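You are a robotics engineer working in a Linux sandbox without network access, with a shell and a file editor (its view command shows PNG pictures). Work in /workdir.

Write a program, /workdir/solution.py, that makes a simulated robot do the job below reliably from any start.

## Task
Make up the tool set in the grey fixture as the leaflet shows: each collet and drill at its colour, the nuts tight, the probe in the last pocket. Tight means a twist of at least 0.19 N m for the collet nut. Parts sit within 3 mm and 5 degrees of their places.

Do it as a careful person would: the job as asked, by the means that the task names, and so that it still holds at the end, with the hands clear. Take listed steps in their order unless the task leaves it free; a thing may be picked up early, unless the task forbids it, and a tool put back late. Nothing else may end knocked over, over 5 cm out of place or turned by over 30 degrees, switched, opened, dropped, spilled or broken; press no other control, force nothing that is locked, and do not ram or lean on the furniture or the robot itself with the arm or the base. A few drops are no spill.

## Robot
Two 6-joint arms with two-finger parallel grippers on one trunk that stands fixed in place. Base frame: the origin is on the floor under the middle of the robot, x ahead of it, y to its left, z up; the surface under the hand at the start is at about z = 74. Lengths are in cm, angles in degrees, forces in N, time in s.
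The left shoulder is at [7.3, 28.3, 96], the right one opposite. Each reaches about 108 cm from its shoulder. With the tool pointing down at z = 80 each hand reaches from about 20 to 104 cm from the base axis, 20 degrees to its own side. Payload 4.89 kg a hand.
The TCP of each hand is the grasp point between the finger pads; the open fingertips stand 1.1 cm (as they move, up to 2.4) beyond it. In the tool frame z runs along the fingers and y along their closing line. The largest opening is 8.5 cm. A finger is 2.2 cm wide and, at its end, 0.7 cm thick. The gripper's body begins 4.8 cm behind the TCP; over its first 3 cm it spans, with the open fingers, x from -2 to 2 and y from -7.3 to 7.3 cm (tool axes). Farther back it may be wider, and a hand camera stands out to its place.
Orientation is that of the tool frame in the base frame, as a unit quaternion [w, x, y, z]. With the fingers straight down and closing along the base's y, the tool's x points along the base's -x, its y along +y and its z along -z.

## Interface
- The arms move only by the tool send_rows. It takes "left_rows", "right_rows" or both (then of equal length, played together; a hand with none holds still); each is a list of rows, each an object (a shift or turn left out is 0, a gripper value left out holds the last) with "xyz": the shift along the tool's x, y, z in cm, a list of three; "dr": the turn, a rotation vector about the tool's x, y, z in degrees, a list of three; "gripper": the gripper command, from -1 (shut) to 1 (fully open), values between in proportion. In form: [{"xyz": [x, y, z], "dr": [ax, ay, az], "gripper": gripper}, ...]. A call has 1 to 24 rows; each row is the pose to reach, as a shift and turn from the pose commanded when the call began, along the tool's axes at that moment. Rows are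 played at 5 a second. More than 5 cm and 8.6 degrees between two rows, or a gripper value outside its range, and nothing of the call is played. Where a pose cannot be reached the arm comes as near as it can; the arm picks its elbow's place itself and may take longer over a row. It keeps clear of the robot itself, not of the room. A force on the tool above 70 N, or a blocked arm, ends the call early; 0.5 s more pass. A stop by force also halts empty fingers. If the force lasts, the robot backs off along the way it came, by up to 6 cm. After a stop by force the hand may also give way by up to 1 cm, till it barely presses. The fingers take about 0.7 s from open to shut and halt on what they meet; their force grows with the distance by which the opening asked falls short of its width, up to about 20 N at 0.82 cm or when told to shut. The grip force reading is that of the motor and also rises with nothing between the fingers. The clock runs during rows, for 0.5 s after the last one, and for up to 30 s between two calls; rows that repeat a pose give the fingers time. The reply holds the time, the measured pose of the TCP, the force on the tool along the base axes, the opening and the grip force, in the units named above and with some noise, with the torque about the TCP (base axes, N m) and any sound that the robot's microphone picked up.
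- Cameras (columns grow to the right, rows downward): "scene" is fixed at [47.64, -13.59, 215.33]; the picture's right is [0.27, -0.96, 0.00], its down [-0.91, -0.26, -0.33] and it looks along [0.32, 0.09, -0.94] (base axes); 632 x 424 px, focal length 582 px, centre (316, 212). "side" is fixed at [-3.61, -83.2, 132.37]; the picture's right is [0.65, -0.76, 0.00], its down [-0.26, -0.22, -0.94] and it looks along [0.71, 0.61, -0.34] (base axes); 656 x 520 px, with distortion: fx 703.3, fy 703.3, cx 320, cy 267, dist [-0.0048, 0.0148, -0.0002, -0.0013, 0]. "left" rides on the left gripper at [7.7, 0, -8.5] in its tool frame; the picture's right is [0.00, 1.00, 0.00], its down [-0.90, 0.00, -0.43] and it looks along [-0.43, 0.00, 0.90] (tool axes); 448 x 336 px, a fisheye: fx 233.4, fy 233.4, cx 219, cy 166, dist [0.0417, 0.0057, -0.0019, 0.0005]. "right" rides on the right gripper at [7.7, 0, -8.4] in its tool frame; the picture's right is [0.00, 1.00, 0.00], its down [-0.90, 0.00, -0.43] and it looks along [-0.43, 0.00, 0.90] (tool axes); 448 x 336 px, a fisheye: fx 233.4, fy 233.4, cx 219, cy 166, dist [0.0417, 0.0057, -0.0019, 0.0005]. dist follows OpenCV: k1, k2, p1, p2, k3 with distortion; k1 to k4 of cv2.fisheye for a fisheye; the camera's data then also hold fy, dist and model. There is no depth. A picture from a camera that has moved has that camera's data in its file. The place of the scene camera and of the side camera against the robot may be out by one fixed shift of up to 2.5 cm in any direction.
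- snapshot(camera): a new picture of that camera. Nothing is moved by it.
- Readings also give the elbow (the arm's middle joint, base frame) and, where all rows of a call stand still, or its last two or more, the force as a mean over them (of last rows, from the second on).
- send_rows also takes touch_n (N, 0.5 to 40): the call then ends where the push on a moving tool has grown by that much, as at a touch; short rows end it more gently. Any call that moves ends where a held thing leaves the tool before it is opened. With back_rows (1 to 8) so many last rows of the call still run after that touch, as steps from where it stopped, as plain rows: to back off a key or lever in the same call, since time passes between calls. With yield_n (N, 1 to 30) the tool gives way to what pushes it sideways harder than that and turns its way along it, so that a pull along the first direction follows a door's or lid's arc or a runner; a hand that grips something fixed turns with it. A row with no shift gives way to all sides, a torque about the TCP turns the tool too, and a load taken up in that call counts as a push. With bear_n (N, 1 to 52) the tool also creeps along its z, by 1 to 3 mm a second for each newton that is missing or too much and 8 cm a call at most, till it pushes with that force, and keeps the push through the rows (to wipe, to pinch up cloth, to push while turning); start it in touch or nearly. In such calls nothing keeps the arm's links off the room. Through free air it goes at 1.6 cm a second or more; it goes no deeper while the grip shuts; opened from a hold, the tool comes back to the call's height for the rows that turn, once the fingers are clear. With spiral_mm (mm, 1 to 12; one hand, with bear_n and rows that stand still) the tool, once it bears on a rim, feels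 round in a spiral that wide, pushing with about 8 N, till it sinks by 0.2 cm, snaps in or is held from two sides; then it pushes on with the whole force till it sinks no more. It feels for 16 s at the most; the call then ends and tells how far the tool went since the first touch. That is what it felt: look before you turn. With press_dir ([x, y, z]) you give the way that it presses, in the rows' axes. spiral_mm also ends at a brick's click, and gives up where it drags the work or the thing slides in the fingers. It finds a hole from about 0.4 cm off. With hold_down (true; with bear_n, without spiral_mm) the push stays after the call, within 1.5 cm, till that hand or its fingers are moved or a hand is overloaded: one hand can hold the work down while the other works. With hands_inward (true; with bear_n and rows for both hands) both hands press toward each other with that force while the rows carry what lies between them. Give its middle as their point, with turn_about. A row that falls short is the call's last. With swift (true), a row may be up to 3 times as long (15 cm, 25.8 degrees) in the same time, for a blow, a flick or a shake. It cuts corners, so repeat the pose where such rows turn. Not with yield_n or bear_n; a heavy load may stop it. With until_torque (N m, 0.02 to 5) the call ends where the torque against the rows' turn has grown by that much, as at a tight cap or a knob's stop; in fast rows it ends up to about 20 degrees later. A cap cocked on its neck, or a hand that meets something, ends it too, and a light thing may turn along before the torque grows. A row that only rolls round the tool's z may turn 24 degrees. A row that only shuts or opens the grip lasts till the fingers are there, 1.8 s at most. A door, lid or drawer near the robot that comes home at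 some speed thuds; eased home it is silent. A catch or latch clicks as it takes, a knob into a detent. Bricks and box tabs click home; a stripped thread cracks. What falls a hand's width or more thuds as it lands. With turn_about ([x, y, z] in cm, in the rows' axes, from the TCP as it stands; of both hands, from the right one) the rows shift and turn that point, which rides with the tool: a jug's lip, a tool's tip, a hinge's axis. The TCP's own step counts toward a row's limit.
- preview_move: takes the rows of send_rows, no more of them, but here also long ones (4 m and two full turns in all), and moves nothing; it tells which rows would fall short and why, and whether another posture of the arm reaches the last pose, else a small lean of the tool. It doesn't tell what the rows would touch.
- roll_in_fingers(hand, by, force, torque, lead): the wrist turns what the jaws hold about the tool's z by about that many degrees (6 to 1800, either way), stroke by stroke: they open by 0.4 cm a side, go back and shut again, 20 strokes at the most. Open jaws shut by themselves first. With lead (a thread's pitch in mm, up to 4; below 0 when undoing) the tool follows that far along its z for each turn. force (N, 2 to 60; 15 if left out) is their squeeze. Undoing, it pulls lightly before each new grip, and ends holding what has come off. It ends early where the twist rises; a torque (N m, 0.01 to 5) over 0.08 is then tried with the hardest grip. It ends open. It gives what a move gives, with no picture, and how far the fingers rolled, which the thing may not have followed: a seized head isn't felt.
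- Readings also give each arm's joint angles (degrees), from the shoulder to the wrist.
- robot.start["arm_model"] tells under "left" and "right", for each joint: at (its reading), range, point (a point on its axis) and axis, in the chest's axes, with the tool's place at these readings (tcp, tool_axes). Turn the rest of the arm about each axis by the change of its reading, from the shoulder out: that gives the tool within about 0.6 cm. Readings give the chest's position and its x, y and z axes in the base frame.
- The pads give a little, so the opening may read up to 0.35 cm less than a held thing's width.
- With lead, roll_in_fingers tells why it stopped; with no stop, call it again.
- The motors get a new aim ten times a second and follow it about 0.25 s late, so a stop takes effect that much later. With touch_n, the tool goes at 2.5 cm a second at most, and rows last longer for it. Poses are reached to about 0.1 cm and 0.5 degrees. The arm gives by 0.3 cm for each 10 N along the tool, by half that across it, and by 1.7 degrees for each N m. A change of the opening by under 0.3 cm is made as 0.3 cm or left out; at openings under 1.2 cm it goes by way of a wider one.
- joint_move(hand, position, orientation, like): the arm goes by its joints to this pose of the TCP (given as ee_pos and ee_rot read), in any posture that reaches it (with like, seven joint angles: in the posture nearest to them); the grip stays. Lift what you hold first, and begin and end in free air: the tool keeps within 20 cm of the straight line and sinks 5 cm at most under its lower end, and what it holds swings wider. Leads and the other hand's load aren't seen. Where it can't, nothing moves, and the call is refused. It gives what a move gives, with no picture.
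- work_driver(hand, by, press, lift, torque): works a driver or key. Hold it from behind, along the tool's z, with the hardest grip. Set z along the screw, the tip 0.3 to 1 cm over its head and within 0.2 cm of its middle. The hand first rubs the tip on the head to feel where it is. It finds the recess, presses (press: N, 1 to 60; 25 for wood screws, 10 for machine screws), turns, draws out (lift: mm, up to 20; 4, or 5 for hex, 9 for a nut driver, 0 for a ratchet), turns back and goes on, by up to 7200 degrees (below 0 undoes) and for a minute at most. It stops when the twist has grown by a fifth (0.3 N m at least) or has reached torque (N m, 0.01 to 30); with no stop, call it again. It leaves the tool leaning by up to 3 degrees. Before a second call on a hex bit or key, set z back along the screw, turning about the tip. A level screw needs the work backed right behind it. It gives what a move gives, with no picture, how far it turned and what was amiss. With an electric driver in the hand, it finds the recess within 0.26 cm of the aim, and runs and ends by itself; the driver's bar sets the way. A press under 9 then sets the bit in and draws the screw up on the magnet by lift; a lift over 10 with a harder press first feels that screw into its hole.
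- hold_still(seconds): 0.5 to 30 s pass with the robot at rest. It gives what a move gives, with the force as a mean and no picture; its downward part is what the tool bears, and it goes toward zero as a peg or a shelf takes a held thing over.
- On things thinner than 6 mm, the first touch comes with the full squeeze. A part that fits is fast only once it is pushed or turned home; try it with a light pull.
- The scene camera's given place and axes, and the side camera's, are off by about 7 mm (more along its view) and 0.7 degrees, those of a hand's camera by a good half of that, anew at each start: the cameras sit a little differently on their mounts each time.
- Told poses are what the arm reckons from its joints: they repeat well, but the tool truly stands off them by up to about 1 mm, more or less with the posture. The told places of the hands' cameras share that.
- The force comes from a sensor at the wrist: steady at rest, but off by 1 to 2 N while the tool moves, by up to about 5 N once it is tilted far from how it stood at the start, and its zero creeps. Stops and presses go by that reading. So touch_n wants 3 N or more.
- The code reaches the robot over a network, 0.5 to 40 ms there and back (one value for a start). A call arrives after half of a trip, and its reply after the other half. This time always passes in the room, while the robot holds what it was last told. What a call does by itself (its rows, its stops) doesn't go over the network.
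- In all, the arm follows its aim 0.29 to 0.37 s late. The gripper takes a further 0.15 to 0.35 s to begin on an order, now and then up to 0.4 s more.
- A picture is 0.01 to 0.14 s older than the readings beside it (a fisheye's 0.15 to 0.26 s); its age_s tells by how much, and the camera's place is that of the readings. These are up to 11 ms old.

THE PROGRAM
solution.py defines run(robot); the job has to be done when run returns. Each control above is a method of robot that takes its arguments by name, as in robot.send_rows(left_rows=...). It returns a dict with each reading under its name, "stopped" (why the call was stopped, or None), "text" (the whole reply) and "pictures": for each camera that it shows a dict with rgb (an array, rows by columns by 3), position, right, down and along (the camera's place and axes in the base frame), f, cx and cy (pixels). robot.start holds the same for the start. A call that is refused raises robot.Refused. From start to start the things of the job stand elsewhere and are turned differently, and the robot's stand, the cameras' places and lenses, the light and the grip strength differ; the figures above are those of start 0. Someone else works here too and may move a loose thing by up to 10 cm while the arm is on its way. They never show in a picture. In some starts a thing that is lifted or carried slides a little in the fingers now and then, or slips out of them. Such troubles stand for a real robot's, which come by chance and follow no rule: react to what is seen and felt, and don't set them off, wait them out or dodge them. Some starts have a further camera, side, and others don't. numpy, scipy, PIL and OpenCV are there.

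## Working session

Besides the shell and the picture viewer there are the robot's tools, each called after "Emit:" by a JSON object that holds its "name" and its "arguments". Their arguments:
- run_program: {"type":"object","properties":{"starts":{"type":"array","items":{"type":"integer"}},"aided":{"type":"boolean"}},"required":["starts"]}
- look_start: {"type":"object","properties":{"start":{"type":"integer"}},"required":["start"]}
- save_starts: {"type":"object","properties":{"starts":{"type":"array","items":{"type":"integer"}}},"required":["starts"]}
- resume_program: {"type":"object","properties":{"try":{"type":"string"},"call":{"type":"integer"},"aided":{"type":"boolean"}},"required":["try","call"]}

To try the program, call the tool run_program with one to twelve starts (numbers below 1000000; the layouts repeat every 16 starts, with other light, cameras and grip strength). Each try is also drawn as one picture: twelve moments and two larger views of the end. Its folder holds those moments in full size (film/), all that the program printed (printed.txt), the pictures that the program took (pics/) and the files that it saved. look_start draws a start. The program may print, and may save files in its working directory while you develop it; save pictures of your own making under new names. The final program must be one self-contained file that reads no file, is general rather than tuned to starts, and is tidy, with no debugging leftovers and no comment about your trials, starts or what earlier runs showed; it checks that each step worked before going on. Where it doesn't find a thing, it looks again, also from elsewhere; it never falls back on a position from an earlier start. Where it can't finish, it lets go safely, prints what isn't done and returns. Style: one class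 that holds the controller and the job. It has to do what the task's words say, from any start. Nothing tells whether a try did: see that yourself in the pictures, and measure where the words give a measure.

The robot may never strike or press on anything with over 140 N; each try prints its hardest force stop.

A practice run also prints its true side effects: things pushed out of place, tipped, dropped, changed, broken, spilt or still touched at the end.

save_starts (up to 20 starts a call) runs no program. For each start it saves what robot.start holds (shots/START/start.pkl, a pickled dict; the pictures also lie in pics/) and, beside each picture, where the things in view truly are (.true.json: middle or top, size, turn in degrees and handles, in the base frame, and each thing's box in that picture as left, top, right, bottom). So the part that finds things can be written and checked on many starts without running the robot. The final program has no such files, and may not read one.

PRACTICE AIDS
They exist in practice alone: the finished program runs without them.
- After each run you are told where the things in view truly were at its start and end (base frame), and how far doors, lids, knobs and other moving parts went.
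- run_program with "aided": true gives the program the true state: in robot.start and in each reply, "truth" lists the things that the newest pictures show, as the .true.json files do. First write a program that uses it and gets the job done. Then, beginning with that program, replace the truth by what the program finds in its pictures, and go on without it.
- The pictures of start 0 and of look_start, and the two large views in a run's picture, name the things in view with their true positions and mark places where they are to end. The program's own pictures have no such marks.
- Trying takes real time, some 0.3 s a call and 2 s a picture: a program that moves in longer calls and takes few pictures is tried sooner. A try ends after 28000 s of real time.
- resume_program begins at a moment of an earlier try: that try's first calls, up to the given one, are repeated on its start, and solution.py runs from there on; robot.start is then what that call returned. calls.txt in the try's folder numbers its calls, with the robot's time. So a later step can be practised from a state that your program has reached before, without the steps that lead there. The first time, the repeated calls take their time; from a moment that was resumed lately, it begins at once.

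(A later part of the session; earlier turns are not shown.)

```bash
cd /workdir/dev/src; cat d2_detect.py d3_grips.py z_dev.py
```

```text
def edge_maps(level):
    """For each of sixteen inward ways, how much a level map shows an outline at or next to each place."""
    maps = []
    for way in heading(np.arange(16) * 22.5)[:, :2] * 0.35 / PITCH:
        inside, outside = (shift(level, side * way, order=1) for side in (-1, 1))
        edge = np.clip((inside - outside) / 0.35 - 0.1, 0, 1) * np.clip(inside / 0.4, 0, 1)
        edge = (255 * edge).astype(np.uint8)
        maps.append(np.pad(edge // 2 + cv2.dilate(edge, np.ones((3, 3))) // 2, 100))
    return maps


def rest_poses(kind):
    """The ways in which a kind may rest on the table with its middle over the origin, in groups that look alike."""
    if kind.boxes is not None:
        angles = np.arange(-90.0, 90, 4) if kind.radius < 15 else np.arange(-30.0, 31, 2)
        groups = [(yaw(angles), kind.length)]
    else:
        ways = heading(np.arange(0, 360, 7.5 if kind.length > 5 else 22.5))
        groups = [(frame(ways, UP), kind.radius)]
        if kind.family in ("holder", "collet", "nut"):
            leaning = [UP, *(UP + 0.17 * ways[::6])] if kind is HOLDER else [UP]
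            groups += [(frame(leaning, X), kind.length / 2), (frame([-UP], X), kind.length / 2)]
    return [[Record(kind=kind, rot=rot, pos=(TABLE + height) * UP - rot @ kind.middle) for rot in rots]
            for rots, height in groups]


class Overview:
    """The views laid flat between two corners on the table, to guess where things are."""

    def __init__(self, views, low, high):
        self.views, self.near, self.corner = views, [], np.array([low[0], low[1], 0])
        self.shape = tuple((np.subtract(high, low)[:2] / PITCH).astype(int))
        self.edges = lru_cache(maxsize=None)(lambda height, material: edge_maps(self.level(height, material)))
        self.bare = (self.level(TABLE, BARE) > 0.5).astype(np.uint8)
        open_ground = cv2.findNonZero(cv2.dilate(cv2.erode(self.bare, np.ones((13, 13))), np.ones((9, 9))))
        self.table = 1 if open_ground is None else cv2.fillConvexPoly(np.zeros(self.shape), cv2.convexHull(open_ground), 1)

    def level(self, height, material):
        """How much the views show the material on a level plane."""
        points = (np.dstack([*np.indices(self.shape) * PITCH, np.full(self.shape, height)]) + self.corner).astype(np.float32)
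        total, seen = np.zeros((2, *self.shape), np.float32)
        for view in self.views:
            pixels, reach = project(view, points), norm(points - view.pos)
            weight = in_sight(view, points, pixels) * ((view.pos[2] - height) / reach * 30 / reach) ** 2
            total += weight * np.clip(sample(view.maps[material], pixels), 0, 1)
            seen += weight
        return total / (seen + 0.01)

    def answer(self, rest):
        """For each place, how well the outline of a thing resting there would agree with the views."""
        point, _, inward, material = contour(rest, middle_of(rest) + 300 * UP)
        ways = np.round(np.degrees(np.arctan2(inward[:, 1], inward[:, 0])) / 22.5).astype(int) % 16
        cells, (rows, columns) = np.round(point[:, :2] / PITCH).astype(int) + 100, self.shape
        shares = []
        for index in np.unique(material):
            chosen = np.flatnonzero((material == index) & (norm(inward[:, :2]) > 0.02))
            if len(chosen) > 3:
                height, total = round(np.median(point[chosen, 2]) * 2) / 2, np.zeros(self.shape, np.uint16)
                for i in chosen[:250]:
                    total += self.edges(height, index)[ways[i]][cells[i, 0]:, cells[i, 1]:][:rows, :columns]
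                shares.append(total / np.float32(255 * len(chosen[:250])))
        return 0.7 * np.mean(shares, axis=0) + 0.3 * np.min(shares, axis=0)

    def guesses(self, rests):
        """The places where a thing in one of the rest poses may be, the likeliest first."""
        answers = np.array([self.answer(rest) for rest in rests])
        best, answers = answers.argmax(0), answers.max(0) * self.table
        for _ in range(150):
            row, column = np.unravel_index(answers.argmax(), self.shape)
            if answers[row, column] < 0.1:
                return
            rest = rests[best[row, column]]
            yield Record(kind=rest.kind, rot=rest.rot, pos=rest.pos + self.corner + PITCH * np.array([row, column, 0]),
                         answer=answers[row, column])
            answers[max(row - 6, 0):row + 7, max(column - 6, 0):column + 7] = 0


def freedom(thing, slide, lean):
    """The modes in which a resting thing may be off its supposed pose."""
    axis = thing.rot[:, 2]
    if thing.kind.boxes is not None:
        return [[*slide * X, 0, 0, 0], [*slide * Y, 0, 0, 0], [0, 0, 0, *lean * UP]]
    across = frame(axis, UP + 0.01 * X).T[:2]
    return [*np.c_[np.diag([slide, slide, 0.3 * slide]), np.zeros((3, 3))], *np.c_[np.zeros((2, 3)), lean * across]]


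def views_of(thing, views, count=8):
    """The nearest of the views that show the thing."""
    points = thing.pos + np.outer([0.4, 1, 1.6] if thing.kind.boxes is None else [1], thing.rot @ thing.kind.middle)
    shown = [view for view in views if thing.kind.boxes is not None or in_sight(view, points, project(view, points)).any()]
    return sorted(shown, key=lambda view: norm(view.pos - middle_of(thing)))[:count]


def belief(thing, views):
    """How sure it is, from 0 to 1, that the views show the thing at its pose."""
    scores, counts = agreement(thing, views)
    steel = 0.1 if abs(thing.rot[2, 2]) > 0.9 else 0.7
    weights = np.minimum(counts, 25) * np.where(np.arange(len(counts)) == STEEL, steel, 1)
    paint = thing.kind.paint
    return min(dot(scores, weights) / max(weights.sum(), 1), 1.3 * scores[paint]) * min(1, counts[paint] / 8)


def clashes(thing, other, slack=0.15):
    """Whether the two cannot both be where they are said to be. Upright parts may stand in a block's holes."""
    if thing.kind.boxes is not None:
        return other.kind.boxes is not None and distance_to(other, thing.pos + 0.5 * UP) < 0
    if thing.rot[2, 2] > 0.97 and thing.kind.family in getattr(other.kind, "holds", ()):
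        return False
    core = thing.pos + (0.7 * (thing.kind.spheres[:, :3] - thing.kind.middle) + thing.kind.middle) @ thing.rot.T
    return distance_to(other, core).min() < -slack


def either_way(thing):
    """A lying part as it is and end for end about its painted zone."""
    kind = thing.kind
    if kind.boxes is not None or abs(thing.rot[2, 2]) > 0.5:
        return [thing]
    mark = np.median(kind.walls[kind.walls[:, 4] == kind.paint, 0])
    return [thing, Record(kind=kind, rot=yaw(180.0) @ thing.rot, pos=thing.pos + 2 * mark * thing.rot[:, 2])]


def search(kinds, overview, known):
    """The things of these kinds that the views show besides the known ones.

    The guesses are fitted in rounds, and a round skips those that the surest things so far explain.
    """
    streams = [(kind, overview.guesses(rests)) for kind in kinds for rests in rest_poses(kind)]
    for kind in kinds:
        holes = [block.pos + block.rot @ hole for block in known if kind.family in getattr(block.kind, "holds", ())
                 for hole in block.kind.holes]
        streams.append((kind, iter([Record(kind=kind, pos=hole, rot=np.eye(3)) for hole in holes])))
    fitted, taken = [], []
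    for _ in range(4):
        sure = known + [thing for thing in taken if thing.belief > 0.62]
        for kind, stream in streams:
            missing = kind.count - sum(other.kind is kind for other in sure)
            free = (guess for guess in stream if not any(clashes(guess, other, 0.7) for other in sure))
            for guess in itertools.islice(free, missing + 3 if missing > 0 else 0):
                for thing in either_way(guess):
                    near = overview.near if overview.near and thing.rot[2, 2] > 0.9 else views_of(thing, overview.views)
                    if near:
                        fit(thing, near, freedom(thing, 0.7, 7), (0.7, 0.6, 0.5, 0.4, 0.3, 0.2, 0.2))
                        thing.belief = belief(thing, near)
                        fitted.append(thing)
        taken = []
        for thing in sorted(fitted, key=lambda thing: -thing.belief * (thing.kind.length * thing.kind.radius) ** 0.2):
            others = known + taken
            if (thing.belief > SURE and sum(other.kind is thing.kind for other in others) < thing.kind.count
                    and not any(clashes(thing, other) for other in others)):
                taken.append(thing)
    return taken


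def find_leaflet(overview):
    """The leaflet, which leans back from its lower edge, or None."""
    found = []
    for foot in itertools.islice(overview.guesses(rest_poses(LEAFLET_FOOT)[0]), 4):
        leaflet = Record(kind=LEAFLET, pos=foot.pos - 3 * foot.rot[:, 0], rot=foot.rot @ turn([0, 28.6, 0]))
        fit(leaflet, overview.views, freedom(leaflet, 1, 3), (3, 2, 1.5, 1, 0.5, 0.3))
        found.append((belief(leaflet, overview.views), len(found), leaflet))
    return max(found)[2] if found and max(found)[0] > 0.6 else None


# ------------------------------------------------------------------------------------ grips

HOVER = 0.2  # how far a part is lifted to be dragged
SHARES = np.r_[0, 0.03, np.linspace(0.07, 1, 14)]  # where along a slide it is checked


def grips(width, sites, depths, liked, merit=0.0, skew=0.0):
    """Ways to hold a part where it is that wide, as its poses in the tool frame.

    The pads take it at one of the sites along its axis, at one of the depths beyond the TCP. The pitch is
    the angle between the fingers and the axis; below 0 the camera is on the side of the part's foot. A part
    that lies askew between the pads spans more, and the pads turn it straight.
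    """
    site, depth, pitch = grid(sites, depths, np.r_[-150:-19:5.0, 20:151:5.0])
    keep = (np.abs(pitch) < 60) | (pitch % 15 == 0)
    site, depth, pitch = site[keep], depth[keep], pitch[keep]
    rot = turn(np.outer(180 - pitch, Y)) @ turn(skew * X)
    merit = (merit - 0.01 * np.abs(np.abs(pitch) - abs(liked)) - 0.3 * (liked < 0) * (pitch > 0)
             - 0.1 * np.abs(site - sites[0]) - 0.3 * np.abs(depth - depths[0]) - 0.02 * abs(skew))
    span = (width + 2.2 * np.sin(np.radians(abs(skew)))) / np.cos(np.radians(skew))
    return Record(width=width, span=span, rot=rot, pos=np.outer(depth, UP) - site[:, None] * rot[:, :, 2], pitch=pitch, merit=merit)


@lru_cache(maxsize=None)
def firm_grips(family, radius):
    """The grips in which a part can be carried."""
    return {"holder": [grips(4.6, [8.2, 7.6], [1.3, 0.7, 1.7], 45)],
            "probe": [grips(4.6, [8.2, 7.6], [1.3, 0.7, 1.7], 45), grips(4.0, [10.0], [1.2, 1.7], 45, -0.3)],
            "collet": [grips(2.44, [2.8], [1.7, 2.0], 30)],
            "drill": [grips(2 * radius, [7.0], [1.2, 1.9, 2.35], -40)],
            "nut": [grips(4.15, [1.5], [1.5, 1.8], -35)]}[family]


@lru_cache(maxsize=None)
def weak_grips(family, radius):
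    """The grips that will do to drag a lying part out of a tight spot."""
    shank = [(4.6, [7.9]), (2.95, [5.4]), (2.35, [3.4]), (1.9, [1.8]), (1.1, [-0.2])]
    zones = {"holder": [*shank, (3.16, [10.2, 11.5, 12.6])], "probe": [*shank, (4.0, [10.2, 11.5, 12.8])],
             "collet": [(2.44, [2.8]), (2.05, [0.2])], "drill": [(2 * radius, [0.5, 4.0, 8.0])], "nut": [(4.15, [1.1])]}
    return [grips(width, sites, [1.5, 1.9], 90, -0.05 * abs(sites[0] - 8), skew)
            for width, sites in zones[family] for skew in (0, -12, 12, -24, 24)]


def turning_grip(kind):
    """The grip for a part that stands at its station."""
    width, site, depth = {"holder": (3.16, 10.6, 1.3), "probe": (4.0, 11.2, 1.3), "collet": (2.44, 3.6, 1.8),
                          "drill": (2 * kind.radius, 7.5, 1.5), "nut": (4.15, 1.3, 1.6)}[kind.family]
    return grips(width, [site], [depth], 35)


def tool_poses(thing, held_pos, held_rot, roll):
    """Where the tool is when it holds the thing so, rolled by that much about the thing's axis."""
    rot = thing.rot @ yaw(roll) @ np.swapaxes(held_rot, -1, -2)
    return thing.pos - apply(rot, held_pos), rot


def gripped(thing, pos, rot):
    """The thing's pose in the frame of a tool that shuts on it there. It gives way to the pads on the level."""
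    site = (pos + 1.4 * rot[:, 2] - thing.pos) @ thing.rot[:, 2]
    level = (rot[:, 1] * [1, 1, 0]) @ rot
    point, axis = (thing.pos + site * thing.rot[:, 2] - pos) @ rot, thing.rot[:, 2] @ rot
    point, axis = point - point[1] / level[1] * level, unit(axis - axis[1] / level[1] * level)
    return Record(kind=thing.kind, pos=point - site * axis, rot=frame(axis, np.cross(Y, axis)))


def placed(load, pos, rot):
    """Where a load is when the tool is at that pose."""
    return Record(kind=load.kind, pos=pos + rot @ load.pos, rot=rot @ load.rot)


def slid(thing, slides, share, pos, rot):
    """Where a pose that rides with the thing is after a share of the slides."""
    spin, middle = yaw(share * slides.angle), middle_of(thing)
    return middle + apply(spin, pos - middle) + np.expand_dims(share, -1) * slides.shift + HOVER * UP, spin @ rot


def one_of(options, index, **facts):
    """The chosen rows out of a record of columns."""
    return Record(**{**{name: column[index] for name, column in vars(options).items()}, **facts})


RESUME = None


def run(robot):
    import sys, pickle, time, traceback, functools
    out = open("out.txt", "w", buffering=1)
    sys.stdout = out
    np.set_printoptions(precision=2, suppress=True, linewidth=200)
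    log, state = [], Record(depth=0, truth=[], calls=0)

    class Spy:
        start = robot.start
        Refused = robot.Refused
        def __getattr__(s, name):
            def call(**args):
                r = getattr(robot, name)(**args)
                state.calls += 1
                if r.get("truth"): state.truth = r["truth"]
                entry = dict(n=state.calls, name=name, args={k: v for k, v in args.items() if "rows" not in k},
                             read={k: v for k, v in r.items() if k not in ("pictures", "truth")})
                if name == "snapshot":
                    pic = dict(r["pictures"][args["camera"]]); pic["rgb"] = cv2.imencode(".png", np.asarray(pic["rgb"]))[1]
                    pack = lambda t: t and (t.kind.name, t.pos, t.rot)
                    entry.update(pic=pic, truth=r.get("truth"), read={k: v for k, v in job.reading.items() if k not in ("pictures", "truth")},
                                 by=[f.name for f in traceback.extract_stack()[:-1] if f.name not in ("traced",)][-6:],
                                 mount={h: m.copy() for h, m in job.mount.items()}, things=[pack(t) for t in job.things],
                                 load={h: pack(t) for h, t in job.load.items()})
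                log.append(entry)
                if r.get("stopped"): print("  " * state.depth + f"#{state.calls} stopped: {r['stopped']}")
                return r
            return call

    def true_of(t):
        name = lambda n: n.replace('collet holder','holder').replace('setting ','').replace('collet nut','nut').replace('-topped','').replace('-banded','')
        c = [q for q in state.truth if name(q["name"]) == t.kind.name]
        if not c: return ""
        q = min(c, key=lambda q: norm(middle_of(t) - q["centre"]))
        return f" err{middle_of(t) - q['centre']}t{q.get('tilt', 0)}"

    def show(v):
        if isinstance(v, Record):
            if hasattr(v, "kind"): return f"{v.kind.name}{middle_of(v)}t{np.degrees(np.arccos(np.clip(v.rot[2, 2], -1, 1))):.0f}" + true_of(v)
            if hasattr(v, "parts"): return v.name
            if hasattr(v, "thing"): return f"plan({v.hand} {show(v.thing)} z{v.rot[:, 2]} cam{v.rot[2, 0]:.1f} w{v.grip.width} o{v.opening:.1f} s{v.score:.2f})" + (f" slide{v.slide.shift[:2]}{v.slide.angle}" if hasattr(v, 'slide') else '')
            if hasattr(v, "way") and hasattr(v, "hand"): return f"stroke({v.hand} {len(v.pos)} z{v.rot[0][:, 2]} cam{v.rot[0][2, 0]:.1f})"
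            return getattr(v, "name", "_")
        if isinstance(v, (list, tuple)): return "[" + ",".join(show(x) for x in v[:5]) + "]"
        return f"{v:.2f}" if isinstance(v, (float, np.floating)) else str(v)

    def trace(name, before):
        plain = getattr(ToolSetJob, name)
        def traced(self, *a, **k):
            if before: print("  " * state.depth + f"#{state.calls} t{self.reading.get('t', 0):.0f} {name} " + " ".join(show(x) for x in a))
            state.depth += before
            try: r = plain(self, *a, **k)
            except Trouble as e:
                if not hasattr(e, "told"): print("  " * state.depth + f"#{state.calls} TROUBLE in {name}: {e}"); e.told = 1
                raise
            finally: state.depth -= before
            if name == "refind": print("  " * state.depth + f"#{state.calls} refind {show(a[0])} b{belief(a[0], a[1]):.2f} n{len(a[1])}")
            elif name == "check_load": print("  " * state.depth + f"#{state.calls} load {r} {show(self.held(a[0]))} w{self.reading[a[0] + '_grip_width']}")
            elif name == "sighted": print("  " * state.depth + f"#{state.calls} sighted {r} {show(a[0])} b{belief(a[0], a[1]):.2f} n{len(a[1])}")
            elif name == "twist_felt": state.tw = getattr(state, "tw", []) + [r]
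            elif name == "tighten": print("  " * state.depth + f"twists {np.array(state.tw[::2]) - state.tw[1::2]}"); state.tw = []
            elif name == "take_stock": print("\n".join("    " + show(t) + f" b{getattr(t, 'belief', 0):.2f}" for t in self.things))
            elif r is not None and name not in ("inspect", "carry", "fetch"): print("  " * state.depth + f"-> {name} {show(r)}" + (" " + show(a[1]) if name == "height_of" else ""))
            return r
        setattr(ToolSetJob, name, traced)

    for name in "survey fill stage pick let_go review drag insert tighten".split():
        if hasattr(ToolSetJob, name): trace(name, 1)
    for name in "take_stock refind check_load release sighted twist_felt stroke_for inspect carry fetch seat make_handy".split():
        if hasattr(ToolSetJob, name): trace(name, 0)
    job = ToolSetJob(Spy())
    kinds = {id(k): i for i, k in enumerate([FIXTURE, RACK, TRAY, BLOCK, LEAFLET, *PARTS])}
    class Out(pickle.Pickler):
        def persistent_id(s, o): return kinds.get(id(o))
    class In(pickle.Unpickler):
        def persistent_load(s, i): return [FIXTURE, RACK, TRAY, BLOCK, LEAFLET, *PARTS][i]
    def saving(plain):
        def call(*a):
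            d = {k: v for k, v in vars(job).items() if k not in ("robot", "views", "overview", "fill", "survey", "free") and not callable(v)}
            d["reading"] = {k: v for k, v in job.reading.items() if k not in ("pictures",)}
            d["overview"] = Record(corner=job.overview.corner, shape=job.overview.shape, table=np.uint8(job.overview.table))
            Out(open(f"state{state.calls}.pkl", "wb")).dump(d)
            return plain(*a)
        return call
    job.fill = saving(job.fill)
    job.make_handy = saving(job.make_handy)
    if RESUME:
        import io, zlib, base64
        vars(job).update(In(io.BytesIO(zlib.decompress(base64.b64decode(RESUME[1])))).load()); state.calls = RESUME[0]
        all_steps = job.steps
        job.steps = lambda: [(s, k) for s, k in all_steps() if not any(p.kind is k for p in s.parts)]
        if any(s.parts for s in job.stations): job.clear_out = lambda: None
    t0 = time.time()
    print("START", robot.start.get("t"))
    try:
        job.run()
    except BaseException:
        traceback.print_exc(file=out)
    print(f"END calls {state.calls} sim {job.reading.get('t')} real {time.time() - t0:.0f} cpu {time.process_time():.0f}")
    pickle.dump(log, open("log.pkl", "wb"))
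```

```bash
cd /workdir/dev/src; cat f_plan.py; cat b_geom.py | head -130
```

```text
    # ----------------------------------------------------------------------------- planning

    def access(self, hand, thing, pos, rot, width, rise, gaps=(1.1, 0.5)):
        """Rate tool poses on the thing: the open hand has to get there and the shut hand to rise from there.

        Returns for each pose a score, which is -inf if it won't do, the opening and the way out.
        """
        score, opening, way = np.full(len(pos), -np.inf), np.zeros(len(pos)), np.zeros((len(pos), 3))
        joints, fine = arm_joints(hand, pos, rot)
        raised, also = arm_joints(hand, pos + rise * UP, rot)
        ease = 0.02 * np.minimum(np.minimum(joints[:, 2], raised[:, 2]) - 35, 0)
        able = np.flatnonzero(fine & also & (rot[:, 2, 2] < -0.1) & (np.abs(joints - raised).max(1) < 60))
        spheres = hand_spheres(round(width + 0.3, 1))
        points = spheres[:, :3] @ np.swapaxes(rot[able], -1, -2) + pos[able, None]
        able = able[(distance_to(thing, points) - spheres[:, 3]).min(-1) > -0.08]
        shut = np.full(len(pos), FAR)
        for height in (0, rise / 3, rise):
            shut[able] = np.minimum(shut[able], self.clearance(hand, pos[able] + height * UP, rot[able], width, ignore=[thing]))
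            able = able[shut[able] > 0.2]
        upward = unit(UP - rot[:, 2, 1, None] * rot[:, :, 1])
        for gap, out in itertools.product(gaps, (-rot[:, :, 2], upward)):
            wide, room = min(width + 2 * gap, OPEN), np.full(len(pos), -FAR)
            left = able[arm_joints(hand, pos[able] + STAND_OFF * out[able], rot[able])[1]]
            room[left] = FAR
            for back in (0, 1.2, 2.5, 4, STAND_OFF):
                room[left] = np.minimum(room[left], self.clearance(hand, pos[left] + back * out[left], rot[left], wide, also=[thing]))
                left = left[room[left] > 0.2]
            rating = ease + np.minimum(shut, 0.5) + np.minimum(room, 0.8) + 0.1 * gap - 0.02 * (out is upward)
            left = left[rating[left] > score[left]]
            score[left], opening[left], way[left] = rating[left], wide, out[left]
        return score, opening, way

    def holds(self, hand, thing, grip, rise, among=None):
        """For each way of the grip, the best tool pose on the thing with its score, opening and way out."""
        count, rolls = len(grip.pos), np.arange(0, 360, 7.5)
        index, roll = grid(np.arange(count), rolls)
        pos, rot = tool_poses(thing, grip.pos[index], grip.rot[index], roll)
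        if among is not None:
            pos[~among[index]] = 0
        score, opening, way = self.access(hand, thing, pos, rot, grip.span, rise)
        if abs(thing.rot[2, 2]) < 0.7:
            score -= 0.8 * np.abs(rot[:, 2, 1])
        else:
            score += 0.15 * dot(unit(rot[:, :, 2] * [1, 1, 0]), unit(thing.pos - shoulder(hand)))
        best = score.reshape(count, -1).argmax(1) + len(rolls) * np.arange(count)
        return Record(score=score[best], pos=pos[best], rot=rot[best], opening=opening[best], way=way[best])

    def lift_for(self, thing):
        """How far a part has to rise to come free."""
        tops = [block.pos[2] + block.kind.length for block in self.blocks() if distance_to(block, thing.pos + 0.2 * UP) < 0]
        return max([2.0, *(top - thing.pos[2] + 1.0 for top in tops)])

    def transfer(self, thing, goal, rise, hands=SIDE):
        """The best way to take the part and to put it at the goal in the same grip, or None."""
        plans = []
        for hand, grip in itertools.product(hands, firm_grips(thing.kind.family, thing.kind.radius)):
            take = self.holds(hand, thing, grip, self.lift_for(thing))
            give = self.holds(hand, goal, grip, rise, np.isfinite(take.score))
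            score = take.score + give.score + grip.merit - 0.01 * norm(thing.pos - goal.pos)
            best = score.argmax()
            if np.isfinite(score[best]):
                plans.append(one_of(take, best, hand=hand, thing=thing, grip=grip, score=score[best]))
        return max(plans, key=lambda plan: plan.score, default=None)

    def best_grip(self, thing):
        """How well the part can be lifted at best, and by which hand."""
        options = []
        for hand, grip in itertools.product(SIDE, firm_grips(thing.kind.family, thing.kind.radius)):
            score = self.holds(hand, thing, grip, self.lift_for(thing)).score
            options.append(((score - 0.004 * np.abs(np.abs(grip.pitch) - 90)).max(), hand))
        return max(options)

    def inland(self, points):
        """How far the points are from the edge of the table as it was seen."""
        overview = self.overview
        cells = np.clip((points - overview.corner)[..., :2] / PITCH, 0, np.array(overview.shape) - 1).astype(int)
        table = np.pad(overview.table[1:-1, 1:-1], 1).astype(np.uint8)
        return PITCH * cv2.distanceTransform(table, cv2.DIST_L2, 3)[cells[..., 0], cells[..., 1]]

    def free_spots(self, thing, goal):
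        """Poses lying on the bare table with room around them, the handiest for the goal first."""
        kind = thing.kind
        x, y, angle = grid(np.arange(-30, 12, 3.0), np.arange(-66, 67, 3.0), np.arange(0, 360, 20.0))
        middles = self.fixture.pos + np.c_[x, y, np.full(len(x), kind.radius)]
        axes = heading(angle)
        line = middles[:, None] + np.linspace(-0.5, 0.5, 5)[:, None] * kind.length * axes[:, None]
        room = np.min([np.minimum(distance_to(other, line), distance_to(other, line + 2 * FAR * UP)).min(1)
                       for other in without(self.things, [thing])], axis=0)
        home = np.where(middles[:, 1:2] > goal.pos[1], shoulder("left"), shoulder("right")) - middles
        cost = (0.02 * norm(middles - middle_of(thing)) + 0.02 * norm(middles - goal.pos) + 0.03 * np.abs(norm(home) - 80)
                - dot(axes, unit(home)) - 0.35 * np.minimum(room - kind.radius, 5))
        fine = np.flatnonzero((self.inland(line).min(1) > 6) & (room > kind.radius + 2))
        cost = cost[fine] + 0.1 * self.random.random(len(fine))
        for _ in range(min(25, len(fine))):
            best = fine[cost.argmin()]
            cost += 0.6 * (norm(middles[fine] - middles[best]) < 7) + 9 * (fine == best)
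            rot = frame(axes[best], UP)
            yield Record(kind=kind, rot=rot, pos=middles[best] - rot @ kind.middle)

    def clear_slides(self, thing, start, slides, ignore):
        """Those of the slides that take a part from the start pose to more room and not against anything."""
        skin = thing.kind.spheres[:, :3]
        least = self.room(skin @ thing.rot.T + thing.pos + np.outer([0, HOVER], UP)[:, None], 0, [thing]).min() - 0.15
        for share in SHARES:
            pos, rot = slid(thing, slides, share, start.pos, start.rot)
            room = self.room(skin @ np.swapaxes(rot, -1, -2) + pos[:, None], 0, ignore)
            slides = one_of(slides, room > np.minimum(least + 0.05 * share * norm(slides.shift), 0.15))
        return slides

    def slides_for(self, thing):
        """The clear slides of a lying part over the table, as shifts and turns, rated by how handy they leave it."""
        kind, axis = thing.kind, unit(thing.rot[:, 2] * [1, 1, 0])
        steps = np.array([0, 1, 2, 4, 6, 9, 12, -1, -2, -4, -6, -9, -12])
        along, across, angle = grid(np.arange(-18, 19, 2.0), steps, 6.0 * steps)
        slides = Record(shift=np.outer(along, axis) + np.outer(across, np.cross(UP, axis)), angle=angle)
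        slides = self.clear_slides(thing, thing, one_of(slides, norm(slides.shift) + 0.1 * np.abs(angle) > 1.5), [thing])
        ends = [slid(thing, slides, 1, thing.pos + end * kind.length * thing.rot[:, 2], thing.rot)[0] for end in (0.2, 0.7)]
        slides = one_of(slides, np.minimum(*map(self.inland, ends)) > 4)
        grip, handy = firm_grips(kind.family, kind.radius)[0], np.full(len(slides.angle), -2 * FAR)
        lying = Record(pos=thing.pos, rot=frame(thing.rot[:, 2], UP))
        for hand, pitch, roll in itertools.product(SIDE, (-135, -105, -75, -45, 45, 75, 105, 135), (-15, 15)):
            index = np.argmax(grip.pitch == pitch)
            pos, rot = slid(thing, slides, 1, *tool_poses(lying, grip.pos[index], grip.rot[index], roll + 180.0 * (pitch < 0)))
            joints, fine = arm_joints(hand, pos, rot)
            room = self.clearance(hand, pos[fine], rot[fine], grip.width + 3, ignore=[thing])
            handy[fine] = np.maximum(handy[fine], np.minimum(room, 0.8) + 0.03 * np.minimum(joints[fine, 2] - 40, 0))
        pos, rot = slid(thing, slides, 1, thing.pos, thing.rot)
        axis = pos[:, None] + np.linspace(0, kind.length, 7)[:, None] * rot[:, None, :, 2]
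        room = np.min([distance_to(other, axis) for other in without(self.things, [thing])], axis=0)
        slides.rating = 2 * handy + 0.5 * np.minimum(room, 5).mean(1) - 0.04 * norm(slides.shift) - 0.008 * np.abs(slides.angle)
        return one_of(slides, np.argsort(-slides.rating)[:300])

    def drag_for(self, thing, hands=SIDE):
        """The best weak grip on a lying part together with the slide to give it, or None."""
        slides, plans = self.slides_for(thing), []
        for hand, grip in itertools.product(hands, weak_grips(thing.kind.family, thing.kind.radius)):
            take = self.holds(hand, thing, grip, HOVER)
            take.score += grip.merit
            plans += [one_of(take, index, hand=hand, thing=thing, grip=grip, slide=None)
                      for index in np.argsort(-take.score)[:8:3] if np.isfinite(take.score[index])]
        for plan in sorted(plans, key=lambda plan: -plan.score)[:40]:
            left = slides
            for share, back in [(1, STAND_OFF), (1, 3), (1, 0), *((share, 0) for share in SHARES[1:-1])]:
                pos, rot = slid(thing, left, share, plan.pos + back * plan.way, plan.rot)
                room = self.clearance(plan.hand, pos, rot, plan.opening if share == 1 else plan.grip.width, ignore=[thing])
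                left = one_of(left, arm_joints(plan.hand, pos, rot)[1] & (room > 0.2))
            straightened = placed(gripped(thing, plan.pos, plan.rot), plan.pos, plan.rot)
            left = self.clear_slides(thing, straightened, left, [thing, *self.blocks()])
            if len(left.rating):
                plan.slide, plan.score = one_of(left, 0), plan.score + left.rating[0]
        return max((plan for plan in plans if plan.slide), key=lambda plan: plan.score, default=None)

    def stroke_for(self, thing, grip):
        """The longest clockwise turn that a hand can give an upright part: the hand, its poses and its way out."""
        rolls, strokes = np.arange(360, 0, -7.5), []
        index, roll = grid(np.flatnonzero(np.abs(grip.pitch) < 56), rolls)
        pos, rot = tool_poses(thing, grip.pos[index], grip.rot[index], roll)
        for hand in SIDE:
            score, _, way = self.access(hand, thing, pos, rot, grip.width, 0.5, gaps=(0.6,))
            for first in np.flatnonzero(score > 0.6):
                line = first - first % len(rolls) + (first + np.arange(21)) % len(rolls)
                line = line[:np.argmin(np.r_[score[line] > 0.6, False])]
                rating = 0.1 * len(line) + score[line].mean() + grip.merit[index[first]]
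                strokes.append((rating, Record(hand=hand, width=grip.width, pos=pos[line], rot=rot[line], way=way[line])))
        need(strokes, f"no room to turn the {thing.kind.name}")
        return max(strokes, key=lambda stroke: stroke[0])[1]

# ---------------------------------------------------------------------------------- geometry

def norm(v):
    return np.linalg.norm(v, axis=-1)


def unit(v):
    return v / (norm(v)[..., None] + 1e-12)


def dot(a, b):
    return (a * b).sum(-1)


def turn(vector):
    """Rotation matrices for rotation vectors in degrees."""
    vector = np.asarray(vector, float)
    matrices = Rotation.from_rotvec(vector.reshape(-1, 3), degrees=True).as_matrix()
    return matrices.reshape(vector.shape + (3,))


def yaw(angle):
    return turn(np.multiply.outer(angle, UP))


def turn_between(a, b):
    """The rotation vectors, in the axes of a, that lead from the frames a to the frames b."""
    return Rotation.from_matrix(np.swapaxes(a, -1, -2) @ b).as_rotvec(degrees=True)


def frame(z, x):
    """Frames with the given z axes and their x axes as near to x as they can be."""
    z = unit(np.asarray(z, float))
    y = unit(np.cross(z, x))
    return np.stack(np.broadcast_arrays(np.cross(y, z), y, z), -1)


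def heading(angle):
    angle = np.radians(angle)
    return np.stack([np.cos(angle), np.sin(angle), np.zeros_like(angle)], -1)


def apply(rot, v):
    return np.einsum("...ij,...j->...i", rot, v)


def without(things, others):
    return [thing for thing in things if not any(thing is other for other in others)]


def grid(*axes):
    """Every combination of the values, as one flat array for each axis."""
    return [a.ravel() for a in np.meshgrid(*axes, indexing="ij")]


# ------------------------------------------------------------------------------------- arms

UPPER_ARM, FOREARM, WRIST_SIDE, WRIST_DROP, HAND_LENGTH = 42.5, 39.2, 13.35, 10.0, 24.2
JOINT_RANGE = np.array([[-100, -85, 12, -58, 20, -171], [100, 105, 150, 265, 160, 171]])


def shoulder(hand):
    return np.array([6.0, 42.0 * SIDE[hand], 96.0])


def arm_joints(hand, pos, rot):
    """The joint angles that put the tool at the poses, and whether they are within range."""
    mirror = np.array([1, SIDE[hand], 1])
    x, z = rot[..., 0] * mirror, rot[..., 2] * mirror
    wrist = (pos - shoulder(hand)) * mirror - HAND_LENGTH * z
    offset = np.arcsin(np.minimum(1, WRIST_SIDE / norm(wrist[..., :2])))
    swing = np.degrees(np.arctan2(wrist[..., 1], wrist[..., 0]) + offset)
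    out, across = heading(swing), heading(swing + 90)
    drop = -unit(np.cross(across, z))
    far, high = dot(wrist - WRIST_DROP * drop, out), (wrist - WRIST_DROP * drop)[..., 2]
    bend = (far ** 2 + high ** 2 - UPPER_ARM ** 2 - FOREARM ** 2) / (2 * UPPER_ARM * FOREARM)
    elbow = np.arccos(np.clip(bend, -1, 1))
    lift = np.arctan2(far, high) - np.arctan2(FOREARM * np.sin(elbow), UPPER_ARM + FOREARM * np.cos(elbow))
    nod = lift + elbow + np.pi / 2 - np.arctan2(dot(drop, out), drop[..., 2])
    nod = (nod + 1.33) % (2 * np.pi) - 1.33
    sway = np.arccos(np.clip(-dot(z, across), -1, 1))
    roll = np.arctan2(dot(np.cross(drop, x), z), -dot(drop, x))
    joints = np.degrees(np.stack([-np.radians(swing), lift, elbow, nod, sway, roll], -1))
    return joints, ((joints > JOINT_RANGE[0]) & (joints < JOINT_RANGE[1])).all(-1)


def arm_shape(hand, joints):
    """The tool's poses at the joint angles, and spheres that cover the forearm and the wrist."""
    mirror = np.array([1, SIDE[hand], 1])
    out, across = heading(-joints[..., 0]), heading(90 - joints[..., 0])
    _, lift, elbow, nod, sway, roll = np.moveaxis(np.radians(joints)[..., None], -2, 0)

    def leaning(angle):
        return np.sin(angle) * out + np.cos(angle) * UP

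    fore, drop = leaning(lift + elbow), leaning(lift + elbow + np.pi / 2 - nod)
    first = UPPER_ARM * leaning(lift) + FOREARM * fore
    second = first - WRIST_SIDE * across
    wrist = second + WRIST_DROP * drop
    z = np.sin(sway) * np.cross(across, drop) - np.cos(sway) * across
    x = np.sin(roll) * np.cross(z, drop) - np.cos(roll) * drop
    centres = [first - 24 * fore, first - 16 * fore, first - 8 * fore, first, first + 2 * across,
               (first + second) / 2, second, second - 2 * drop, (second + wrist) / 2, wrist, wrist - 2 * z]
    centres = np.stack(centres, -2) * mirror + shoulder(hand)
    return (wrist + HAND_LENGTH * z) * mirror + shoulder(hand), frame(z * mirror, x * mirror), centres


def finger_tip(opening):
    """How far the fingertips stand beyond the TCP."""
    return np.sqrt(5.75 ** 2 - (opening / 2 - 0.57) ** 2) - 3.3


@lru_cache(maxsize=None)
def hand_spheres(opening):
    """Rows of (x, y, z, radius) in the tool frame that cover the gripper and its camera."""
    pad, tip = opening / 2, finger_tip(opening)
    root, knuckle = tip - 4.45, (6.2, -6.4 - 2.3 * opening / OPEN)
    bars = [((pad + 0.38, tip - 0.38), (pad + 0.38, root + 0.7), (-0.72, 0, 0.72), 0.38, 6),
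            ((pad, tip), (pad + 0.75, tip), (-1.1, 0, 1.1), 0.0, 2),
            ((pad + 0.85, tip - 1.1), (pad + 0.85, root), (-0.58, 0.58), 0.52, 5),
            ((pad + 1.5, root - 0.65), (pad + 2.5, root - 0.65), (-0.7, 0.7), 0.7, 2),
            ((pad + 2.5, root - 0.65), knuckle, (0,), 0.9, 5),
            ((pad + 0.75, root), (1.3, -7.75), (-1.3, 1.3), 0.65, 5),
            ((5.0, knuckle[1] - 1), (2.2, -7.0), (0,), 2.0, 2)]
    spheres = [(x, side * y, z, radius) for start, end, xs, radius, count in bars
               for y, z in np.linspace(start, end, count) for x in xs for side in (1, -1)]
    spheres += [(0, 0, -7.0, 2.0), (8.0, 0, -10.0, 2.6), (5.5, 0, -11.5, 2.0)]
    return np.array(spheres + [(0, 0, z, 4.2) for z in (-11.5, -14.5, -17.5, -20.5)])
```

```bash
cd /workdir; tail -n 8 runs/018_start5/calls.txt | cut -c1-200; tail -n 5 runs/018_start12/calls.txt | cut -c1-200; cat runs/018_start5/printed.txt | head; grep -n "TROUBLE\|Mishap\|fill\|END\|stopped" runs/018_start8/out.txt | cut -c1-170; free -m; ps aux --sort=-rss | head -5 | cut -c1-200
```

```text
597 1523.6 s send_rows
598 1523.9 s snapshot
599 1526.8 s send_rows
600 1527.0 s snapshot
601 1529.8 s send_rows
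602 1530.1 s snapshot
603 1544.8 s send_rows
604 1579.4 s send_rows
376 911.0 s snapshot
377 913.2 s send_rows
378 913.2 s snapshot
379 915.4 s send_rows
380 915.5 s snapshot
26:#45 t98 fill red holder
36:    #76 stopped: stopped in row 22 (left hand): the force on the tool changed by as much as was asked; the commanded pose now lies on the row's line, as far along as t
42:  #93 stopped: stopped in row 5 (left hand): the torque grew by the amount asked; the commanded pose is now the measured one
44:#96 t225 fill blue holder
50:    #111 TROUBLE in carry: no way with the holder
51:Mishap: no way with the holder.
53:  #113 TROUBLE in carry: no way with the holder
54:  #115 TROUBLE in carry: no way with the holder
56:  #119 stopped: stopped in row 10 (left hand): the force on the tool changed by as much as was asked; the commanded pose now lies on the row's line, as far along as th
84:#169 t382 fill blue holder
97:#208 t471 fill green holder
105:    #229 stopped: stopped in row 10 (right hand): the force on the tool changed by as much as was asked; the commanded pose now lies on the row's line, as far along a
117:#259 t591 fill yellow holder
125:    #279 stopped: stopped in row 10 (left hand): the force on the tool changed by as much as was asked; the commanded pose now lies on the row's line, as far along as
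136:  #307 stopped: stopped in row 15 (right hand): the torque grew by the amount asked; the commanded pose is now the measured one
138:#310 t706 fill red red collet
147:#329 t750 fill blue blue collet
157:#350 t791 fill green green collet
166:#370 t830 fill yellow yellow collet
175:#391 t875 fill red red drill
187:#420 t937 fill blue blue drill
198:#448 t1032 fill green green drill
209:#475 t1123 fill yellow yellow drill
226:#529 t1284 fill red nut
238:    #589 stopped: stopped in row 6 (left hand): the torque grew by the amount asked; the commanded pose is now the measured one
239:    #596 stopped: stopped in row 6 (left hand): the torque grew by the amount asked; the commanded pose is now the measured one
240:    #603 stopped: stopped in row 6 (left hand): the torque grew by the amount asked; the commanded pose is now the measured one
241:    #610 stopped: stopped in row 8 (left hand): the torque grew by the amount asked; the commanded pose is now the measured one
242:    #617 stopped: stopped in row 6 (left hand): the torque grew by the amount asked; the commanded pose is now the measured one
243:    #624 stopped: stopped in row 5 (left hand): the torque grew by the amount asked; the commanded pose is now the measured one
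244:    #631 stopped: stopped in row 5 (left hand): the torque grew by the amount asked; the commanded pose is now the measured one
245:    #638 stopped: stopped in row 4 (left hand): the torque grew by the amount asked; the commanded pose is now the measured one
248:#645 t1624 fill blue nut
256:    #666 stopped: stopped in row 24 (left hand): the force on the tool changed by as much as was asked; the commanded pose now lies on the row's line, as far along as
261:    #674 stopped: stopped in row 3 (left hand): the torque grew by the amount asked; the commanded pose is now the measured one
262:    #717 stopped: stopped in row 21 (left hand): the torque grew by the amount asked; the commanded pose is now the measured one
263:Mishap: row 1 steps farther than a row can; nothing moved.
291:#768 t1930 fill blue nut
294:  #775 TROUBLE in fill: the nut isn't to be seen at its place
295:Mishap: the nut isn't to be seen at its place.
323:#823 t2055 fill blue nut
331:    #847 stopped: stopped in row 18 (left hand): the force on the tool changed by as much as was asked; the commanded pose now lies on the row's line, as far along as
334:    #852 stopped: stopped in row 19 (left hand): the force on the tool changed by as much as was asked; the commanded pose now lies on the row's line, as far along as
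336:    #854 TROUBLE in insert: the nut didn't go in
337:Mishap: the nut didn't go in.
368:#910 t2279 fill blue nut
376:    #931 stopped: stopped in row 18 (left hand): the force on the tool changed by as much as was asked; the commanded pose now lies on the row's line, as far along as
379:    #936 stopped: stopped in row 18 (left hand): the force on the tool changed by as much as was asked; the commanded pose now lies on the row's line, as far along as
381:    #938 TROUBLE in insert: the nut didn't go in
382:Mishap: the nut didn't go in.
385:  #941 stopped: stopped in row 10 (left hand): the force on the tool changed by as much as was asked; the commanded pose now lies on the row's line, as far along as t
413:#992 t2480 fill blue nut
421:    #1014 stopped: stopped in row 18 (left hand): the force on the tool changed by as much as was asked; the commanded pose now lies on the row's line, as far along a
424:    #1019 stopped: stopped in row 18 (left hand): the force on the tool changed by as much as was asked; the commanded pose now lies on the row's line, as far along a
426:    #1021 TROUBLE in insert: the nut didn't go in
427:Mishap: the nut didn't go in.
431:  #1026 stopped: stopped in row 11 (left hand): the force on the tool changed by as much as was asked; the commanded pose now lies on the row's line, as far along as 
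459:#1077 t2688 fill blue nut
466:    #1104 TROUBLE in pick: the fingers missed the nut
467:Mishap: the fingers missed the nut.
473:END calls 1107 sim 2772.1 real 2117 cpu 438
               total        used        free      shared  buff/cache   available
Mem:            3984         510        3285          13         411        3474
Swap:              0           0           0
USER       PID %CPU %MEM    VSZ   RSS TTY      STAT START   TIME COMMAND
root         1  0.4  0.3  65860 13348 ?        S<Ll 15:04   0:52 /process_api --firecracker-init --addr 0.0.0.0:2024 --max-ws-buffer-size 32768 --block-local-connections --log-vsock-port 5002 --contro
```

```bash
cd /workdir; pkill -f dev/mock.py; dmesg 2>/dev/null | grep -i "oom\|killed" | tail -5 | cut -c1-220; sed -n '26,60p;84,137p' runs/018_start8/out.txt | cut -c1-200
```

```text
#45 t98 fill red holder
  #51 refind holder[77.46 34.11 80.17]t10 err[ 0.06  0.01 -0.33]t10 b0.41 n2
  #51 t125 pick plan(left holder[77.46 34.11 80.17]t10 err[ 0.06  0.01 -0.33]t10 z[ 0.19 -0.8  -0.58] cam-0.8 w4.6 o6.8 s2.77) [_,_]
    #55 refind holder[77.42 34.22 80.17]t10 err[ 0.02  0.12 -0.33]t10 b0.23 n1
    #61 refind holder[77.44 34.08 80.17]t10 err[ 0.04 -0.02 -0.33]t10 b0.39 n2
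    #65 refind holder[77.46 34.1  80.18]t10 err[ 0.06 -0.   -0.32]t10 b0.34 n3
  #69 t170 insert left red holder
    #71 load True holder[90.11 12.86 89.9 ]t0 err[ 0.21 -0.14 -0.2 ]t0 w4.59
    #73 load True holder[90.13 12.89 89.66]t1 err[ 0.33 -0.31 -0.24]t1 w4.59
    #75 load False holder[89.99 12.98 89.75]t0 err[ 0.29 -0.42 -0.25]t0 w4.59
    #76 stopped: stopped in row 22 (left hand): the force on the tool changed by as much as was asked; the commanded pose now lies on the row's line, as far along as the tool got
    -> release holder[90.09 12.95 81.91]t0 err[0.09 0.05 0.21]t0
  #79 sighted True holder[89.99 13.03 81.69]t0 err[-0.01  0.13 -0.01]t0 b0.43 n1
  -> stroke_for stroke(left 21 z[ 0.21  0.37 -0.91] cam-0.4)
  #87 sighted True holder[89.99 13.03 81.36]t0 err[ 0.09  0.03 -0.24]t3 b0.44 n1
  -> stroke_for stroke(left 21 z[ 0.21  0.37 -0.91] cam-0.4)
  #93 stopped: stopped in row 5 (left hand): the torque grew by the amount asked; the commanded pose is now the measured one
  #96 sighted True holder[89.99 13.03 80.85]t0 err[-0.01  0.03 -0.15]t0 b0.45 n1
#96 t225 fill blue holder
  #102 refind holder[65.15 30.88 76.33]t92 err[-0.05  0.08  0.13]t90 b0.65 n2
  #102 t242 pick plan(left holder[65.15 30.88 76.33]t92 err[-0.05  0.08  0.13]t90 z[ 0.31  0.35 -0.88] cam0.3 w4.6 o6.8 s1.23) [_,_]
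    #105 refind holder[65.16 30.88 76.33]t92 err[-0.04  0.08  0.13]t90 b0.66 n1
    #105 refind holder[65.14 30.89 76.35]t92 err[-0.06  0.09  0.15]t90 b0.65 n3
  #109 t254 insert left blue holder
    #111 TROUBLE in carry: no way with the holder
Mishap: no way with the holder.
#111 t260 let_go 
  #113 TROUBLE in carry: no way with the holder
  #115 TROUBLE in carry: no way with the holder
  #118 load False holder[92.92 41.97 79.17]t90 err[ 0.12 -0.03  0.17]t87 w4.56
  #119 stopped: stopped in row 10 (left hand): the force on the tool changed by as much as was asked; the commanded pose now lies on the row's line, as far along as the tool got
  -> release holder[93.07 41.98 76.46]t90 err[0.17 0.28 0.16]t90
#121 t278 review blue holder
  #126 sighted False holder[89.99  5.03 81.8 ]t0 err[-0.01 -7.97  0.8 ]t0 b0.05 n2
#126 t288 survey 
#169 t382 fill blue holder
  #175 refind holder[92.92 41.74 76.25]t90 err[ 0.02  0.04 -0.05]t90 b0.68 n2
  #175 t402 pick plan(left holder[92.92 41.74 76.25]t90 err[ 0.02  0.04 -0.05]t90 z[ 0.71 -0.01 -0.71] cam-0.7 w4.6 o6.8 s2.50) [_,_]
    #178 refind holder[92.92 41.7  76.25]t90 err[ 0.02 -0.   -0.05]t90 b0.56 n1
    #178 refind holder[92.93 41.73 76.29]t91 err[ 0.03  0.03 -0.01]t90 b0.68 n3
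  #182 t417 insert left blue holder
    #185 load False holder[89.91  4.99 89.61]t0 err[ 0.01 -0.01 -0.09]t1 w4.56
    -> release holder[90.02  5.09 81.84]t0 err[-0.08 -0.01  0.14]t0
  #189 sighted False holder[89.99  5.03 81.84]t0 err[-0.11 -0.07  0.14]t0 b0.35 n1
  #194 sighted True holder[89.99  5.03 81.6 ]t0 err[-0.11 -0.07 -0.1 ]t0 b0.43 n2
  -> stroke_for stroke(left 21 z[ 0.35  0.46 -0.82] cam-0.6)
  #203 sighted False holder[89.99  5.03 81.6 ]t0 err[-0.01  0.03  0.6 ]t0 b0.17 n1
  #208 sighted True holder[89.99  5.03 80.96]t0 err[-0.01  0.03 -0.04]t0 b0.39 n2
#208 t471 fill green holder
  #208 t471 stage right holder[ 98.41 -34.12  76.29]t91 err[-0.09  0.18  0.09]t90 holder[89.99 -2.97 81.8 ]t0 err[-0.01 -7.97  0.8 ]t0 7.90
    #216 refind holder[ 98.4  -34.15  76.33]t92 err[-0.1   0.15  0.13]t90 b0.72 n2
    #216 t494 pick plan(right holder[ 98.4  -34.15  76.33]t92 err[-0.1   0.15  0.13]t90 z[ 0.17  0.19 -0.97] cam-0.0 w4.6 o6.8 s1.94) [_,_]
      #220 refind holder[ 98.42 -34.25  76.33]t92 err[-0.08  0.05  0.13]t90 b0.72 n1
      #220 refind holder[ 98.4  -34.19  76.32]t92 err[-0.1   0.11  0.12]t90 b0.71 n3
    #226 load True holder[ 84.01 -45.    79.07]t89 err[ 0.01  0.   -0.03]t89 w4.59
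    #228 load False holder[ 84.03 -44.95  79.23]t90 err[ 0.03  0.05 -0.07]t90 w4.59
    #229 stopped: stopped in row 10 (right hand): the force on the tool changed by as much as was asked; the commanded pose now lies on the row's line, as far along as the tool got
    -> release holder[ 84.01 -44.95  76.26]t90 err[ 0.11 -0.65  0.06]t90
  #236 refind holder[ 83.91 -44.31  76.26]t90 err[ 0.01 -0.01  0.06]t90 b0.69 n2
  #236 t537 pick plan(right holder[ 83.91 -44.31  76.26]t90 err[ 0.01 -0.01  0.06]t90 z[ 0.71  0.1  -0.7 ] cam-0.7 w4.6 o6.8 s2.40) [_,_]
    #239 refind holder[ 83.61 -44.27  76.26]t90 err[-0.29  0.03  0.06]t90 b0.67 n1
    #239 refind holder[ 83.91 -44.28  76.27]t90 err[0.01 0.02 0.07]t90 b0.68 n3
  #243 t552 insert right green holder
    #246 load False holder[89.96 -2.91 89.58]t0 err[-0.14 -0.11 -0.02]t1 w4.56
    -> release holder[90.01 -3.   81.85]t0 err[-0.09 -0.1   0.15]t0
  #250 sighted True holder[89.99 -2.97 81.96]t0 err[-0.11 -0.07  0.26]t0 b0.62 n1
  -> stroke_for stroke(right 21 z[-0.07  0.57 -0.82] cam-0.6)
  #259 sighted True holder[89.99 -2.97 80.95]t0 err[-0.01  0.03 -0.05]t0 b0.53 n1
#259 t591 fill yellow holder
  #259 t591 stage left holder[100.37  26.43  76.27]t90 err[0.07 0.13 0.07]t90 holder[ 89.99 -10.97  81.8 ]t0 err[-0.01 -7.97  0.8 ]t0 7.90
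    #265 refind holder[100.31  26.43  76.3 ]t91 err[0.01 0.13 0.1 ]t90 b0.72 n2
    #265 t607 pick plan(left holder[100.31  26.43  76.3 ]t91 err[0.01 0.13 0.1 ]t90 z[ 0.25  0.08 -0.97] cam0.0 w4.6 o6.8 s1.80) [_,_]
      #269 refind holder[100.31  26.47  76.3 ]t91 err[0.01 0.17 0.1 ]t90 b0.80 n1
      #269 refind holder[100.31  26.45  76.29]t91 err[0.01 0.15 0.09]t90 b0.75 n3
    #276 load True holder[84.   42.01 79.04]t90 err[ 0.1   0.01 -0.06]t89 w4.56
    #278 load False holder[84.05 42.02 79.27]t90 err[ 0.15  0.02 -0.03]t89 w4.56
    #279 stopped: stopped in row 10 (left hand): the force on the tool changed by as much as was asked; the commanded pose now lies on the row's line, as far along as the tool got
    -> release holder[84.01 42.12 76.25]t90 err[ 0.11 -0.58  0.05]t90
  #286 refind holder[83.89 42.63 76.27]t90 err[-0.01 -0.07  0.07]t90 b0.70 n2
  #286 t650 pick plan(left holder[83.89 42.63 76.27]t90 err[-0.01 -0.07  0.07]t90 z[ 0.71  0.01 -0.7 ] cam-0.7 w4.6 o6.8 s2.17) [_,_]
    #289 refind holder[83.62 42.62 76.27]t90 err[-0.28 -0.08  0.07]t90 b0.63 n1
    #289 refind holder[83.88 42.63 76.27]t90 err[-0.02 -0.07  0.07]t90 b0.68 n3
  #293 t664 insert left yellow holder
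    #296 load False holder[ 89.83 -11.04  89.44]t0 err[-0.17  0.06 -0.06]t0 w4.59
    -> release holder[ 90.02 -10.99  81.84]t0 err[-0.18  0.01  0.14]t0
  #300 sighted True holder[ 89.99 -10.97  81.92]t0 err[-0.21  0.03  0.22]t0 b0.39 n1
  -> stroke_for stroke(right 21 z[-0.06  0.42 -0.91] cam-0.4)
  #307 stopped: stopped in row 15 (right hand): the torque grew by the amount asked; the commanded pose is now the measured one
  #310 sighted True holder[ 89.99 -10.97  80.88]t0 err[-0.01  0.03 -0.12]t0 b0.61 n1
```

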